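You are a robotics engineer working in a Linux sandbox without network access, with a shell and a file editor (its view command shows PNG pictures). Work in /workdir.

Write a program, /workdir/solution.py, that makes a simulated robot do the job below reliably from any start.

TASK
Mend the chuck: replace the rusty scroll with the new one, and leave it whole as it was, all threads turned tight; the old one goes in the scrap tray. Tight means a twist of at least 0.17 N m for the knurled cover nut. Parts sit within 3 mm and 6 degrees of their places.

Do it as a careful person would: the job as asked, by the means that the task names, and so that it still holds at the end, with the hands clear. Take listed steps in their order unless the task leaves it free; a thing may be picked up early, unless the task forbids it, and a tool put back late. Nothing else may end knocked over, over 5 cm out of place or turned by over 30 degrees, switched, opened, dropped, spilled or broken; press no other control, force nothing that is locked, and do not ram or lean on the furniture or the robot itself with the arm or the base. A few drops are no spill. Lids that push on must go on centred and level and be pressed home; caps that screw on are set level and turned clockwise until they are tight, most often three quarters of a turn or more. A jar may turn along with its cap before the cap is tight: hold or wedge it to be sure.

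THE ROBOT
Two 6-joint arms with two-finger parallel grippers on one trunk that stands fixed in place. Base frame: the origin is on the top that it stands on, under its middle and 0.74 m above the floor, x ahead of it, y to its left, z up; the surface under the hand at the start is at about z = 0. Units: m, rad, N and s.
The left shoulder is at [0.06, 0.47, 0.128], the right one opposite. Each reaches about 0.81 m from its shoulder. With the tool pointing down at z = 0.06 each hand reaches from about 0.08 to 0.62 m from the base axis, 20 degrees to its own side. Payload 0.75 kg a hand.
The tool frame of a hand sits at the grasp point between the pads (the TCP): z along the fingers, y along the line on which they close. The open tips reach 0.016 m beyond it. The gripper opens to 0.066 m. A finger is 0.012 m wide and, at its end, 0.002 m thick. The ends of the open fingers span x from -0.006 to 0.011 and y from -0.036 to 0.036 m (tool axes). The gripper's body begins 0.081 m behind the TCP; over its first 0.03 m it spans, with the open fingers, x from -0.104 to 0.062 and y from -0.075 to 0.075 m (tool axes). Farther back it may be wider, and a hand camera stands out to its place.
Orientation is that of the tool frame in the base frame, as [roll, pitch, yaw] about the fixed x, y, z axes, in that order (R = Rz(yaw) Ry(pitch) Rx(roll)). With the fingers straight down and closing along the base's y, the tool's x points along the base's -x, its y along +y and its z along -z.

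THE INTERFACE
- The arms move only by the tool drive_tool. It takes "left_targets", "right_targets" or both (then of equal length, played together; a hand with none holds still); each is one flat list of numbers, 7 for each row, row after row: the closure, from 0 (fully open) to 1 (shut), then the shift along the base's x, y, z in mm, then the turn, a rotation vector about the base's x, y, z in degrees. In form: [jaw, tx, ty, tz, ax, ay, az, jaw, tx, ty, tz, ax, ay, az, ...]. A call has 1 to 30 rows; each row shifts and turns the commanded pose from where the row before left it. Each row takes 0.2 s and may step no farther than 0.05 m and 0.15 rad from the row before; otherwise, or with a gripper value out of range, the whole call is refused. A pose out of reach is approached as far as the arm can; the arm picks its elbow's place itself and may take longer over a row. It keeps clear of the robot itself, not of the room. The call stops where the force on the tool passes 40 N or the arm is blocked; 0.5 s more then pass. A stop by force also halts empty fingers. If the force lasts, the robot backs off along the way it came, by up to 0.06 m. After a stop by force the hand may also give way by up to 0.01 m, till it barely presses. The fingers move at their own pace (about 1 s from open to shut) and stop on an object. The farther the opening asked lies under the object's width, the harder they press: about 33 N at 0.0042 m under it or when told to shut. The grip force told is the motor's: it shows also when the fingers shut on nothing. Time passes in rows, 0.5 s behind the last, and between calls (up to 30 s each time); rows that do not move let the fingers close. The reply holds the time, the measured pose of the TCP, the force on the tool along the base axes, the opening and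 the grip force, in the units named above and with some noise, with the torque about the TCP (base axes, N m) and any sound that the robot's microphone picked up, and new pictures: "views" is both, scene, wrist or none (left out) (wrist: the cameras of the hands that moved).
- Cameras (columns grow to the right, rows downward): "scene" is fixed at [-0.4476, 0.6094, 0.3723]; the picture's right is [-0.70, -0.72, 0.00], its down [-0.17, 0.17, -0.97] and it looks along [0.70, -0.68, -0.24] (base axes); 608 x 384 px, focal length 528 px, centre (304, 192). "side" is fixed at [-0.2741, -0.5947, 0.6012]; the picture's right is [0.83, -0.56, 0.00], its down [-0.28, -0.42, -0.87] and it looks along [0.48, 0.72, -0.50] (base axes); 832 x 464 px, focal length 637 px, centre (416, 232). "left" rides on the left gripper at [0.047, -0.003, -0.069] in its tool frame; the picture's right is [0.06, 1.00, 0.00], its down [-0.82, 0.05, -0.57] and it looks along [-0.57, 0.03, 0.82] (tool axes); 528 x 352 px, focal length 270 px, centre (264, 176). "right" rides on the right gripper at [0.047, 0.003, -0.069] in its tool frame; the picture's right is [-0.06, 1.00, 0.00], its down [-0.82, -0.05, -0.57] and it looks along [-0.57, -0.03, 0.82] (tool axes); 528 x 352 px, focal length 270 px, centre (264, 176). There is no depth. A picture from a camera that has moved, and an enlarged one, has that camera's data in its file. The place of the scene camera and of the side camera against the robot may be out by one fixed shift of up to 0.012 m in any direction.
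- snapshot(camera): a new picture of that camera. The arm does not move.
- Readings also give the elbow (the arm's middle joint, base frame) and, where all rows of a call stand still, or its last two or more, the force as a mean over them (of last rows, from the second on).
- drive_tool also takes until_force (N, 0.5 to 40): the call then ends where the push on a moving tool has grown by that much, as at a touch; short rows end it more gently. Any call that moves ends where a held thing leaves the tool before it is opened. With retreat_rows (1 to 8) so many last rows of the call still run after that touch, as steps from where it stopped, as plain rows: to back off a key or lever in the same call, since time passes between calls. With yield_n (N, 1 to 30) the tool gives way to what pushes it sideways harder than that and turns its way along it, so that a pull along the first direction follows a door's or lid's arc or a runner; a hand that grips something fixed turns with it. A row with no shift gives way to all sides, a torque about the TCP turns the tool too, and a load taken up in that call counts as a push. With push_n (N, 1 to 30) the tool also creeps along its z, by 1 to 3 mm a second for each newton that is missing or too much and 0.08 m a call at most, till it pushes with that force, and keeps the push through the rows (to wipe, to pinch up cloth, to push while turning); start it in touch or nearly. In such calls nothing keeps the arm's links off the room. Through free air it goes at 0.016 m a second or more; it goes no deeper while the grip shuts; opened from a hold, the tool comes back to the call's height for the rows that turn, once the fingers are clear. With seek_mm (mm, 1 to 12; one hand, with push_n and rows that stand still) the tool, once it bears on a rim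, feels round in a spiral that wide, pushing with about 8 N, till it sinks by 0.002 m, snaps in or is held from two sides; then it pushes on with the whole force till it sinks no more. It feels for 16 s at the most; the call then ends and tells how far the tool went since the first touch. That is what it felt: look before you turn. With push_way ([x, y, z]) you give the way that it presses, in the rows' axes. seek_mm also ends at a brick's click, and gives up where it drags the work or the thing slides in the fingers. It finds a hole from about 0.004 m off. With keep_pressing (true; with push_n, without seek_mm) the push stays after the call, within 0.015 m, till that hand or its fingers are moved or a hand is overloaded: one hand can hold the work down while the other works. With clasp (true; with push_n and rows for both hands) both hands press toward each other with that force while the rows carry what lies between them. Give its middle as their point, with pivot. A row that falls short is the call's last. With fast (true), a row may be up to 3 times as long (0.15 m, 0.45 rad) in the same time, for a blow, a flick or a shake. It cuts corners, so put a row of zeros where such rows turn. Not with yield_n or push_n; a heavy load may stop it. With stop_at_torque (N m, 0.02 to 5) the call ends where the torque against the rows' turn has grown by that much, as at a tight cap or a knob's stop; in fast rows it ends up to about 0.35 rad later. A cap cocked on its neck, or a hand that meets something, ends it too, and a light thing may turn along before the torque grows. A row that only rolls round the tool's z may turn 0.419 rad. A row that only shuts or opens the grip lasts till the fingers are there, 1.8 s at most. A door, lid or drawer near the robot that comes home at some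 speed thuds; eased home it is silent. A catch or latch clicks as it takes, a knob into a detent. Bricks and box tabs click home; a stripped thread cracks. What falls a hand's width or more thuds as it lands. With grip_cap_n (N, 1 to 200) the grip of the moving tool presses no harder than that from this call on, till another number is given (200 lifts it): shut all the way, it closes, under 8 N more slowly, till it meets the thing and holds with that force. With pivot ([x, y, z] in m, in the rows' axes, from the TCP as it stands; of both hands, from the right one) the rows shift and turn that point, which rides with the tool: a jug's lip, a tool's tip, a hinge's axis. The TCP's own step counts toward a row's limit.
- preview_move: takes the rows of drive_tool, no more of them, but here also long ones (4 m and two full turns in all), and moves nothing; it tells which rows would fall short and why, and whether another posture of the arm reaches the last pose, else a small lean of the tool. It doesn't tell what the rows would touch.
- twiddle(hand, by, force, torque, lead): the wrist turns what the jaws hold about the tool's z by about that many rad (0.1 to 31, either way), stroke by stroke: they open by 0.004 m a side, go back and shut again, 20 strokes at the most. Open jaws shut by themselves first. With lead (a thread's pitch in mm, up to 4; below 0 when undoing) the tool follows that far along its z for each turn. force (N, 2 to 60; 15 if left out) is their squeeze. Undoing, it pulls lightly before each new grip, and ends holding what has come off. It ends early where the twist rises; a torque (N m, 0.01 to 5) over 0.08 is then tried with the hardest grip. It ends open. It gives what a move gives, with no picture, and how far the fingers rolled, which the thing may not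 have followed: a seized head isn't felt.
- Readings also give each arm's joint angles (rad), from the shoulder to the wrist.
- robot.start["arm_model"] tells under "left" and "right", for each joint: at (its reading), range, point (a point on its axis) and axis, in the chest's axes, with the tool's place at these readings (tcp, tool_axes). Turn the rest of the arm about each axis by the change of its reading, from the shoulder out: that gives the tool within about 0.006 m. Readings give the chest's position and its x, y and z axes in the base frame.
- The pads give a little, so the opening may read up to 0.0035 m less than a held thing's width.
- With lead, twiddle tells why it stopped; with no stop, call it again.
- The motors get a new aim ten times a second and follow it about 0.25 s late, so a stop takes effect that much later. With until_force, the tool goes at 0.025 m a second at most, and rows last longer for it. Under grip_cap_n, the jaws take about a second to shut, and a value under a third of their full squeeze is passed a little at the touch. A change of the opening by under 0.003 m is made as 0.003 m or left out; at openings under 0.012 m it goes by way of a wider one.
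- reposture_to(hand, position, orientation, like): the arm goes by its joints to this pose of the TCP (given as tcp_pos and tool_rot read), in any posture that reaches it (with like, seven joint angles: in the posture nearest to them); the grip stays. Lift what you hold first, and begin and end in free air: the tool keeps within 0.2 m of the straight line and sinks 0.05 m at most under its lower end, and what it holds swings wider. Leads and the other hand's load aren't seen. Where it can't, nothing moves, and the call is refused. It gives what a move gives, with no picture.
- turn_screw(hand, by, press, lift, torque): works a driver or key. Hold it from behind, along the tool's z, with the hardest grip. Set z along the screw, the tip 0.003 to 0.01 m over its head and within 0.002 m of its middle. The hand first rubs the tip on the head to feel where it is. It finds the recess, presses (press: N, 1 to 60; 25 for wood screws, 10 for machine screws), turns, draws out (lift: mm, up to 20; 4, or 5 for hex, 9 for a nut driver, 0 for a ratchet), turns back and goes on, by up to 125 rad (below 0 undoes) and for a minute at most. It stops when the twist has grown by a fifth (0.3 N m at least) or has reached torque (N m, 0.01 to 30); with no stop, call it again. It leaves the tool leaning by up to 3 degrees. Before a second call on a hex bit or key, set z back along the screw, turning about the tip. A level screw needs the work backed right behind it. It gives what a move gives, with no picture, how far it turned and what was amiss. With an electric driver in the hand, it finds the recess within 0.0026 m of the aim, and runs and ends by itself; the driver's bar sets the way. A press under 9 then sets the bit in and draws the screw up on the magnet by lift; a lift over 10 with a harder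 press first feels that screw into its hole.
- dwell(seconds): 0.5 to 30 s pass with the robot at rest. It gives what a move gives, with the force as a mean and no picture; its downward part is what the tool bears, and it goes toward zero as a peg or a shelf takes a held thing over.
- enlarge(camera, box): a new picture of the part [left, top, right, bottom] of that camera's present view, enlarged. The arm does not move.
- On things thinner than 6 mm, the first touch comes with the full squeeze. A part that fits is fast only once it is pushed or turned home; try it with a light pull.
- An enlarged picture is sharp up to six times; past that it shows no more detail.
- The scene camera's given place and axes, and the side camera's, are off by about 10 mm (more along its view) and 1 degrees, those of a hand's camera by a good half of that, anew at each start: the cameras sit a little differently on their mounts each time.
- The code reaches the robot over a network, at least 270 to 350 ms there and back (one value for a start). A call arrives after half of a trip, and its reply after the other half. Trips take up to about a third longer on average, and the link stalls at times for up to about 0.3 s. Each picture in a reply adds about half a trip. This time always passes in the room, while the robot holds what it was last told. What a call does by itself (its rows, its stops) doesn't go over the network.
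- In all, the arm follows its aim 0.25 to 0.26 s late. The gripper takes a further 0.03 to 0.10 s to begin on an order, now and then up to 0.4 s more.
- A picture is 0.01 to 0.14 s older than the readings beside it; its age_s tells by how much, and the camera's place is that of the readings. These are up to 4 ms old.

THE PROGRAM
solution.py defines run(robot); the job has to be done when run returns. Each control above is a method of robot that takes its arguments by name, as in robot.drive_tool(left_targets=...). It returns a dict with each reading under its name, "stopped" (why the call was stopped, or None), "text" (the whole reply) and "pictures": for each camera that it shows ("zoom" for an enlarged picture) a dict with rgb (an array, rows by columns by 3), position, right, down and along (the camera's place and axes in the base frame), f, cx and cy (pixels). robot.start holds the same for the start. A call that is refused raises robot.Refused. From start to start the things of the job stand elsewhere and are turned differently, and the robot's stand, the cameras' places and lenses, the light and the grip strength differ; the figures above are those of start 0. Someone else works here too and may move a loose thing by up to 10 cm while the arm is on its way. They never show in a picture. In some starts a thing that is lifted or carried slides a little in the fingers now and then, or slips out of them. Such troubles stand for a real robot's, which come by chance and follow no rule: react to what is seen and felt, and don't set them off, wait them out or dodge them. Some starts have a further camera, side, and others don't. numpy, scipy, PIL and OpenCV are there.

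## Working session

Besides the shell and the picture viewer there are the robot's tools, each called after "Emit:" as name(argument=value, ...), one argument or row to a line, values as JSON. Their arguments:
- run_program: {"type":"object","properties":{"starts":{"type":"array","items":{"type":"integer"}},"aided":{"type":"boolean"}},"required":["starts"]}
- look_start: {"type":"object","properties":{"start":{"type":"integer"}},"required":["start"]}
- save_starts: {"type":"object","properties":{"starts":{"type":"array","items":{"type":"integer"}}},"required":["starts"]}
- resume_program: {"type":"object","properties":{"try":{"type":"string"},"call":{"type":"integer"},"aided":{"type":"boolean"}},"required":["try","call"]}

Start 0 reads:
t: 0.0
left_tcp_pos: [0.3324, 0.1201, 0.2598]
left_tool_rot: [3.124, -0.012, 3.138]
left_ft_force: [-0.1, -0.3, 0.1]
left_torque: [0.0, 0.0, -0.02]
left_gripper_width: 0.0659
left_gripper_force: 0.1
left_joint angles: [0.909, 0.339, 0.0, 1.004, 0.0, 1.822, 0.904]
left_elbow: [0.1551, 0.347, 0.391]
right_tcp_pos: [0.2726, -0.0913, 0.2818]
right_tool_rot: [-3.126, -0.01, -3.133]
right_ft_force: [0.4, -0.2, 0.1]
right_torque: [0.0, -0.02, -0.03]
right_gripper_width: 0.0659
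right_gripper_force: 0.2
right_joint angles: [1.058, 0.321, 0.0, 0.953, 0.002, 1.887, 1.049]
right_elbow: [0.1342, -0.338, 0.394]
chest position: [0.0001, 0.0002, 0.1281]
chest axes: [[1.0, 0.0004, 0.0], [-0.0004, 1.0, 0.0], [0.0, 0.0, 1.0]]
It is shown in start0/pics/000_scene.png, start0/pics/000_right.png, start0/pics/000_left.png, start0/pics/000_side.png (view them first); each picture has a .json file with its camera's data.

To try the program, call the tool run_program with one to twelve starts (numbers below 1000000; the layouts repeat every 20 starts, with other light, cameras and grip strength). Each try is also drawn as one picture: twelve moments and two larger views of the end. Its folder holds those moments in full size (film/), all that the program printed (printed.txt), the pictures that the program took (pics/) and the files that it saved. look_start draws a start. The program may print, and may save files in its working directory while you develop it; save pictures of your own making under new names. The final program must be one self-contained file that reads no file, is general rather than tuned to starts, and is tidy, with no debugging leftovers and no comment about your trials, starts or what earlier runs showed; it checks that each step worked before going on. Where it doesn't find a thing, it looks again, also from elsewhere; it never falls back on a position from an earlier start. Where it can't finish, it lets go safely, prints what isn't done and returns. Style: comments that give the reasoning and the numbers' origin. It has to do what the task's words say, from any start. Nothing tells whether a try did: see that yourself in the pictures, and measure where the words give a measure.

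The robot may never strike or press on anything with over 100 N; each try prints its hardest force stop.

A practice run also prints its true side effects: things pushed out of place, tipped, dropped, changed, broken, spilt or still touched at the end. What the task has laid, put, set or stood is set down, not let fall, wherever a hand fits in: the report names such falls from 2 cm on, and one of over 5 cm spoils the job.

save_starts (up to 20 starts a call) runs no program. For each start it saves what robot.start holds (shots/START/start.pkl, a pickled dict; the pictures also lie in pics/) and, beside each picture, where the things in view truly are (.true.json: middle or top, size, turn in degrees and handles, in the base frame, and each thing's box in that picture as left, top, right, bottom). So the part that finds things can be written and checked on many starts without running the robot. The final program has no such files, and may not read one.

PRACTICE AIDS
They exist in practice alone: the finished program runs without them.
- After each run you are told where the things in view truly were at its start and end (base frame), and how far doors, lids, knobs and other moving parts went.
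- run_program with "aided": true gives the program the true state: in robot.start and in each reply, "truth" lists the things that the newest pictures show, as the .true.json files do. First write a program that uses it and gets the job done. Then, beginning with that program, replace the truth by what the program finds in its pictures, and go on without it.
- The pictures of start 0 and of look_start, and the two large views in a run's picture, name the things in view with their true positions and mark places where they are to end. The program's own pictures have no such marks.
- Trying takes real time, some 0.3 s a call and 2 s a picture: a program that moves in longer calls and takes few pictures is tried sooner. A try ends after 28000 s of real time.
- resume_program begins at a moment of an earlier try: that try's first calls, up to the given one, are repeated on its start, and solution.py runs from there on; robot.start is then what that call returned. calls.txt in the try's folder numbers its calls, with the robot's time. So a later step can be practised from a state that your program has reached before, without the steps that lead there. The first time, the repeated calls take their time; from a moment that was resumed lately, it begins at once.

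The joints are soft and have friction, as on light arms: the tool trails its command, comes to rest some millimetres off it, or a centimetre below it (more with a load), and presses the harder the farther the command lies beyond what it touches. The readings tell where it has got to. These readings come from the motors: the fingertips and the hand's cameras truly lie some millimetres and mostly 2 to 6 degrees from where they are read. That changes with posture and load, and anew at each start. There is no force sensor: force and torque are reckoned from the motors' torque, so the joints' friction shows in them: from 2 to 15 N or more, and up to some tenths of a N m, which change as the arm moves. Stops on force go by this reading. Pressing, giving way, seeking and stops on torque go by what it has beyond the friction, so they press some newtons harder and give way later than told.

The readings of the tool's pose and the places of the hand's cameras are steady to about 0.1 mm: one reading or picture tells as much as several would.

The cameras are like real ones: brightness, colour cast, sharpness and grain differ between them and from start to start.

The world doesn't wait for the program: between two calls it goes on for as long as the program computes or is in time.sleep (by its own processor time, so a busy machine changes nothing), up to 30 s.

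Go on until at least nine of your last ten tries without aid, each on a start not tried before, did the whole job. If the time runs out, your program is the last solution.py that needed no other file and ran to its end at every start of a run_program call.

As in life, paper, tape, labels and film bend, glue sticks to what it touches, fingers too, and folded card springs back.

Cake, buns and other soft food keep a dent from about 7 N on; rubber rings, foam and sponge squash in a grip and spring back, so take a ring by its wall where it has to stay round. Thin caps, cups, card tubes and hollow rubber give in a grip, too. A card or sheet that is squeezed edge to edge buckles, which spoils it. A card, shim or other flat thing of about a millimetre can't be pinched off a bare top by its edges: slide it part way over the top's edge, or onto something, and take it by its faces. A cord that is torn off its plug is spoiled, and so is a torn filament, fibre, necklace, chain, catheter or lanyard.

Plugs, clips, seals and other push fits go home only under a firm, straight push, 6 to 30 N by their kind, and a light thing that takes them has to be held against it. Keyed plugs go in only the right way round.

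```bash
cd /workdir; ls -laR . | head -60; for f in start0/pics/*.json; do echo $f; cat $f; echo; done; nproc; free -g; python3 -V; pip list 2>/dev/null | head -50
```

```text
.:
total 16
drwxr-xr-x  4 agent agent 4096 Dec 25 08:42 .
drwxr-xr-x 22 root  root  4096 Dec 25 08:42 ..
drwxr-xr-x  2 agent agent 4096 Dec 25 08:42 pics
drwxr-xr-x  3 agent agent 4096 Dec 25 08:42 start0

./pics:
total 8
drwxr-xr-x 2 agent agent 4096 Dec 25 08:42 .
drwxr-xr-x 4 agent agent 4096 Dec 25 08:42 ..

./start0:
total 12
drwxr-xr-x 3 agent agent 4096 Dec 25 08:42 .
drwxr-xr-x 4 agent agent 4096 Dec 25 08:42 ..
drwxr-xr-x 2 agent agent 4096 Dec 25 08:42 pics

./start0/pics:
total 1424
drwxr-xr-x 2 agent agent   4096 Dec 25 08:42 .
drwxr-xr-x 3 agent agent   4096 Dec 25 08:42 ..
-rw-r--r-- 1 agent agent    196 Jan  1  1970 000_left.json
-rw-r--r-- 1 agent agent 276476 Jan  1  1970 000_left.png
-rw-r--r-- 1 agent agent    200 Jan  1  1970 000_right.json
-rw-r--r-- 1 agent agent 243259 Jan  1  1970 000_right.png
-rw-r--r-- 1 agent agent    199 Jan  1  1970 000_scene.json
-rw-r--r-- 1 agent agent 339544 Jan  1  1970 000_scene.png
-rw-r--r-- 1 agent agent    200 Jan  1  1970 000_side.json
-rw-r--r-- 1 agent agent 567376 Jan  1  1970 000_side.png
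start0/pics/000_left.json
{"position": [0.2872, 0.1167, 0.3283], "right": [-0.0549, 0.9983, 0.0182], "down": [0.8239, 0.035, 0.5656], "along": [0.564, 0.0461, -0.8245], "f": 269.9, "cx": 264.0, "cy": 176.0, "age_s": 0.019}
start0/pics/000_right.json
{"position": [0.2273, -0.0879, 0.3511], "right": [0.0515, 0.9986, -0.016], "down": [0.8231, -0.0334, 0.5669], "along": [0.5656, -0.0423, -0.8236], "f": 269.9, "cx": 264.0, "cy": 176.0, "age_s": 0.014}
start0/pics/000_scene.json
{"position": [-0.4476, 0.6094, 0.3723], "right": [-0.698, -0.7161, 0.0], "down": [-0.1708, 0.1665, -0.9711], "along": [0.6954, -0.6778, -0.2386], "f": 527.5, "cx": 304.0, "cy": 192.0, "age_s": 0.068}
start0/pics/000_side.json
{"position": [-0.2741, -0.5947, 0.6012], "right": [0.8293, -0.5588, 0.0], "down": [-0.2801, -0.4157, -0.8653], "along": [0.4835, 0.7176, -0.5013], "f": 637.4, "cx": 416.0, "cy": 232.0, "age_s": 0.055}
2
               total        used        free      shared  buff/cache   available
Mem:               3           0           3           0           0           3
Swap:              0           0           0
Python 3.13.15
```

View /workdir/start0/pics/000_scene.png

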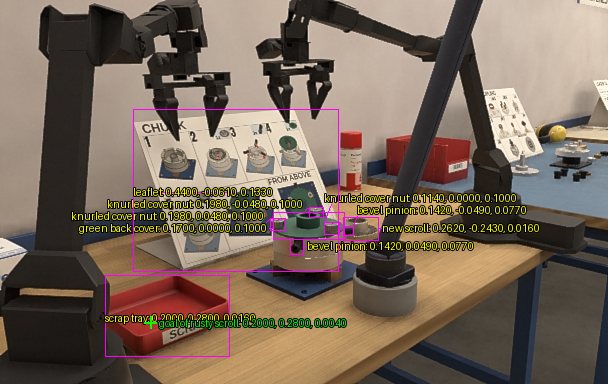

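View /workdir/start0/pics/000_side.png

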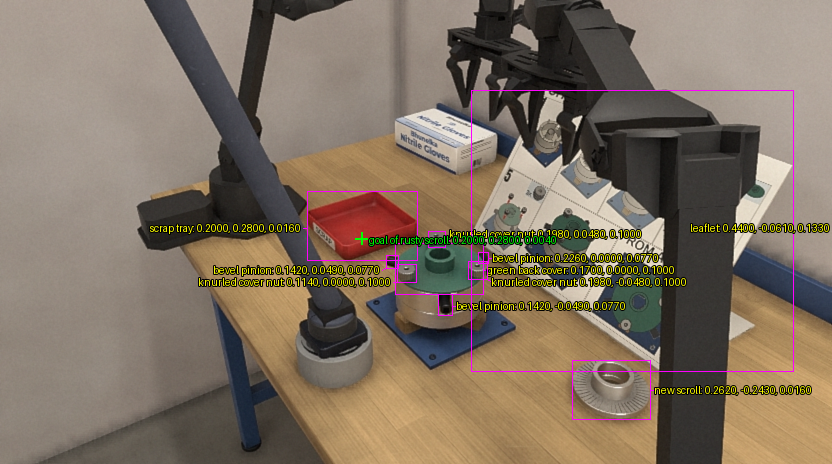

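View /workdir/start0/pics/000_left.png

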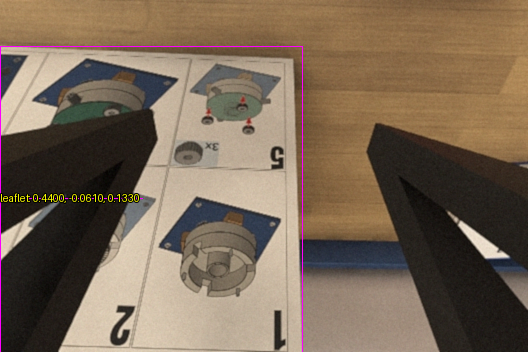

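View /workdir/start0/pics/000_right.png

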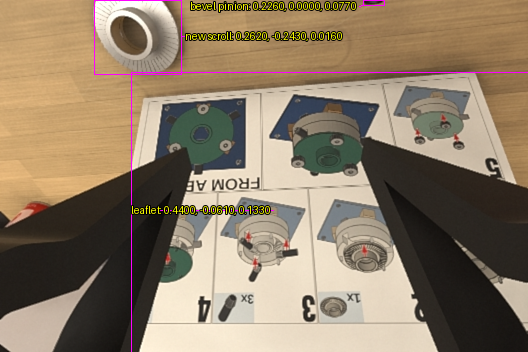

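Emit:
save_starts(
  starts=[0,1,2,3,4,5,6,7,8,9,10,11,12,13,14,15,16,17,18,19],
)

```text
shots/0: start.pkl, pics/000_scene.true.json, pics/000_right.true.json, pics/000_left.true.json, pics/000_side.true.json
shots/1: start.pkl, pics/000_scene.true.json, pics/000_right.true.json, pics/000_left.true.json, pics/000_side.true.json
shots/2: start.pkl, pics/000_scene.true.json, pics/000_right.true.json, pics/000_left.true.json, pics/000_side.true.json
shots/3: start.pkl, pics/000_scene.true.json, pics/000_right.true.json, pics/000_left.true.json, pics/000_side.true.json
shots/4: start.pkl, pics/000_scene.true.json, pics/000_right.true.json, pics/000_left.true.json, pics/000_side.true.json
shots/5: start.pkl, pics/000_scene.true.json, pics/000_right.true.json, pics/000_left.true.json, pics/000_side.true.json
shots/6: start.pkl, pics/000_scene.true.json, pics/000_right.true.json, pics/000_left.true.json, pics/000_side.true.json
shots/7: start.pkl, pics/000_scene.true.json, pics/000_right.true.json, pics/000_left.true.json, pics/000_side.true.json
shots/8: start.pkl, pics/000_scene.true.json, pics/000_right.true.json, pics/000_left.true.json, pics/000_side.true.json
shots/9: start.pkl, pics/000_scene.true.json, pics/000_right.true.json, pics/000_left.true.json, pics/000_side.true.json
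shots/10: start.pkl, pics/000_scene.true.json, pics/000_right.true.json, pics/000_left.true.json, pics/000_side.true.json
shots/11: start.pkl, pics/000_scene.true.json, pics/000_right.true.json, pics/000_left.true.json, pics/000_side.true.json
shots/12: start.pkl, pics/000_scene.true.json, pics/000_right.true.json, pics/000_left.true.json, pics/000_side.true.json
shots/13: start.pkl, pics/000_scene.true.json, pics/000_right.true.json, pics/000_left.true.json, pics/000_side.true.json
shots/14: start.pkl, pics/000_scene.true.json, pics/000_right.true.json, pics/000_left.true.json, pics/000_side.true.json
shots/15: start.pkl, pics/000_scene.true.json, pics/000_right.true.json, pics/000_left.true.json, pics/000_side.true.json
shots/16: start.pkl, pics/000_scene.true.json, pics/000_right.true.json, pics/000_left.true.json, pics/000_side.true.json
shots/17: start.pkl, pics/000_scene.true.json, pics/000_right.true.json, pics/000_left.true.json, pics/000_side.true.json
shots/18: start.pkl, pics/000_scene.true.json, pics/000_right.true.json, pics/000_left.true.json, pics/000_side.true.json
shots/19: start.pkl, pics/000_scene.true.json, pics/000_right.true.json, pics/000_left.true.json, pics/000_side.true.json
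```

```bash
cd /workdir; ls; ls shots/0 shots/0/*; cat shots/0/pics/*side.true.json; python3 -c "import numpy, scipy, cv2, PIL; print(numpy.__version__, scipy.__version__, cv2.__version__, PIL.__version__)"; python3 -c "import matplotlib"; df -h /workdir
```

```text
pics
shots
start0
shots/0/start.pkl

shots/0:
pics
start.pkl

shots/0/pics:
000_left.json
000_left.png
000_left.true.json
000_right.json
000_right.png
000_right.true.json
000_scene.json
000_scene.png
000_scene.true.json
000_side.json
000_side.png
000_side.true.json
{"time_s": 0.0, "things": [{"name": "new scroll", "centre": [0.262, -0.243, 0.016], "size": [0.095, 0.095, 0.031], "yaw": 164.0, "tilt": 0, "foot_top_z": [0.0, 0.031], "box": [572, 360, 650, 419]}, {"name": "green back cover", "centre": [0.17, 0.0, 0.1], "size": [0.125, 0.125, 0.024], "yaw": -90.0, "tilt": 0, "foot_top_z": [0.088, 0.112], "box": [395, 243, 483, 294]}, {"name": "bevel pinion", "centre": [0.226, 0.0, 0.077], "size": [0.02, 0.02, 0.052], "yaw": 89.0, "tilt": 90, "foot_top_z": [0.067, 0.087], "box": [478, 252, 488, 263]}, {"name": "bevel pinion", "centre": [0.142, 0.049, 0.077], "size": [0.02, 0.02, 0.052], "yaw": -150.0, "tilt": 90, "foot_top_z": [0.067, 0.087], "box": [386, 255, 398, 268]}, {"name": "bevel pinion", "centre": [0.142, -0.049, 0.077], "size": [0.02, 0.02, 0.052], "yaw": 151.0, "tilt": 90, "foot_top_z": [0.067, 0.087], "box": [438, 294, 452, 315]}, {"name": "knurled cover nut", "centre": [0.198, -0.048, 0.1], "size": [0.024, 0.024, 0.016], "yaw": -90.0, "tilt": 0, "foot_top_z": [0.092, 0.108], "box": [468, 261, 487, 279]}, {"name": "knurled cover nut", "centre": [0.198, 0.048, 0.1], "size": [0.024, 0.024, 0.016], "yaw": -90.0, "tilt": 0, "foot_top_z": [0.092, 0.108], "box": [428, 231, 445, 247]}, {"name": "knurled cover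 nut", "centre": [0.114, 0.0, 0.1], "size": [0.024, 0.024, 0.016], "yaw": -90.0, "tilt": 0, "foot_top_z": [0.092, 0.108], "box": [397, 264, 416, 282]}, {"name": "scrap", "top": [0.2, 0.28, 0.004], "size": [0.144, 0.144], "yaw": -90.0}, {"name": "leaflet", "centre": [0.44, -0.061, 0.133], "size": [0.42, 0.193, 0.265], "yaw": -91.0, "tilt": 0, "foot_top_z": [0.0, 0.265], "box": [471, 90, 793, 371]}, {"name": "scrap tray", "centre": [0.2, 0.28, 0.016], "size": [0.15, 0.15, 0.032], "yaw": -90.0, "tilt": 0, "foot_top_z": [0.0, 0.032], "box": [307, 191, 417, 260]}]}2.3.5 1.16.1 4.12.0 12.3.0
Filesystem      Size  Used Avail Use% Mounted on
/dev/vda        252G  1.4G   80G   2% /Traceback (most recent call last):
  File "<string>", line 1, in <module>
    import matplotlib
ModuleNotFoundError: No module named 'matplotlib'
```

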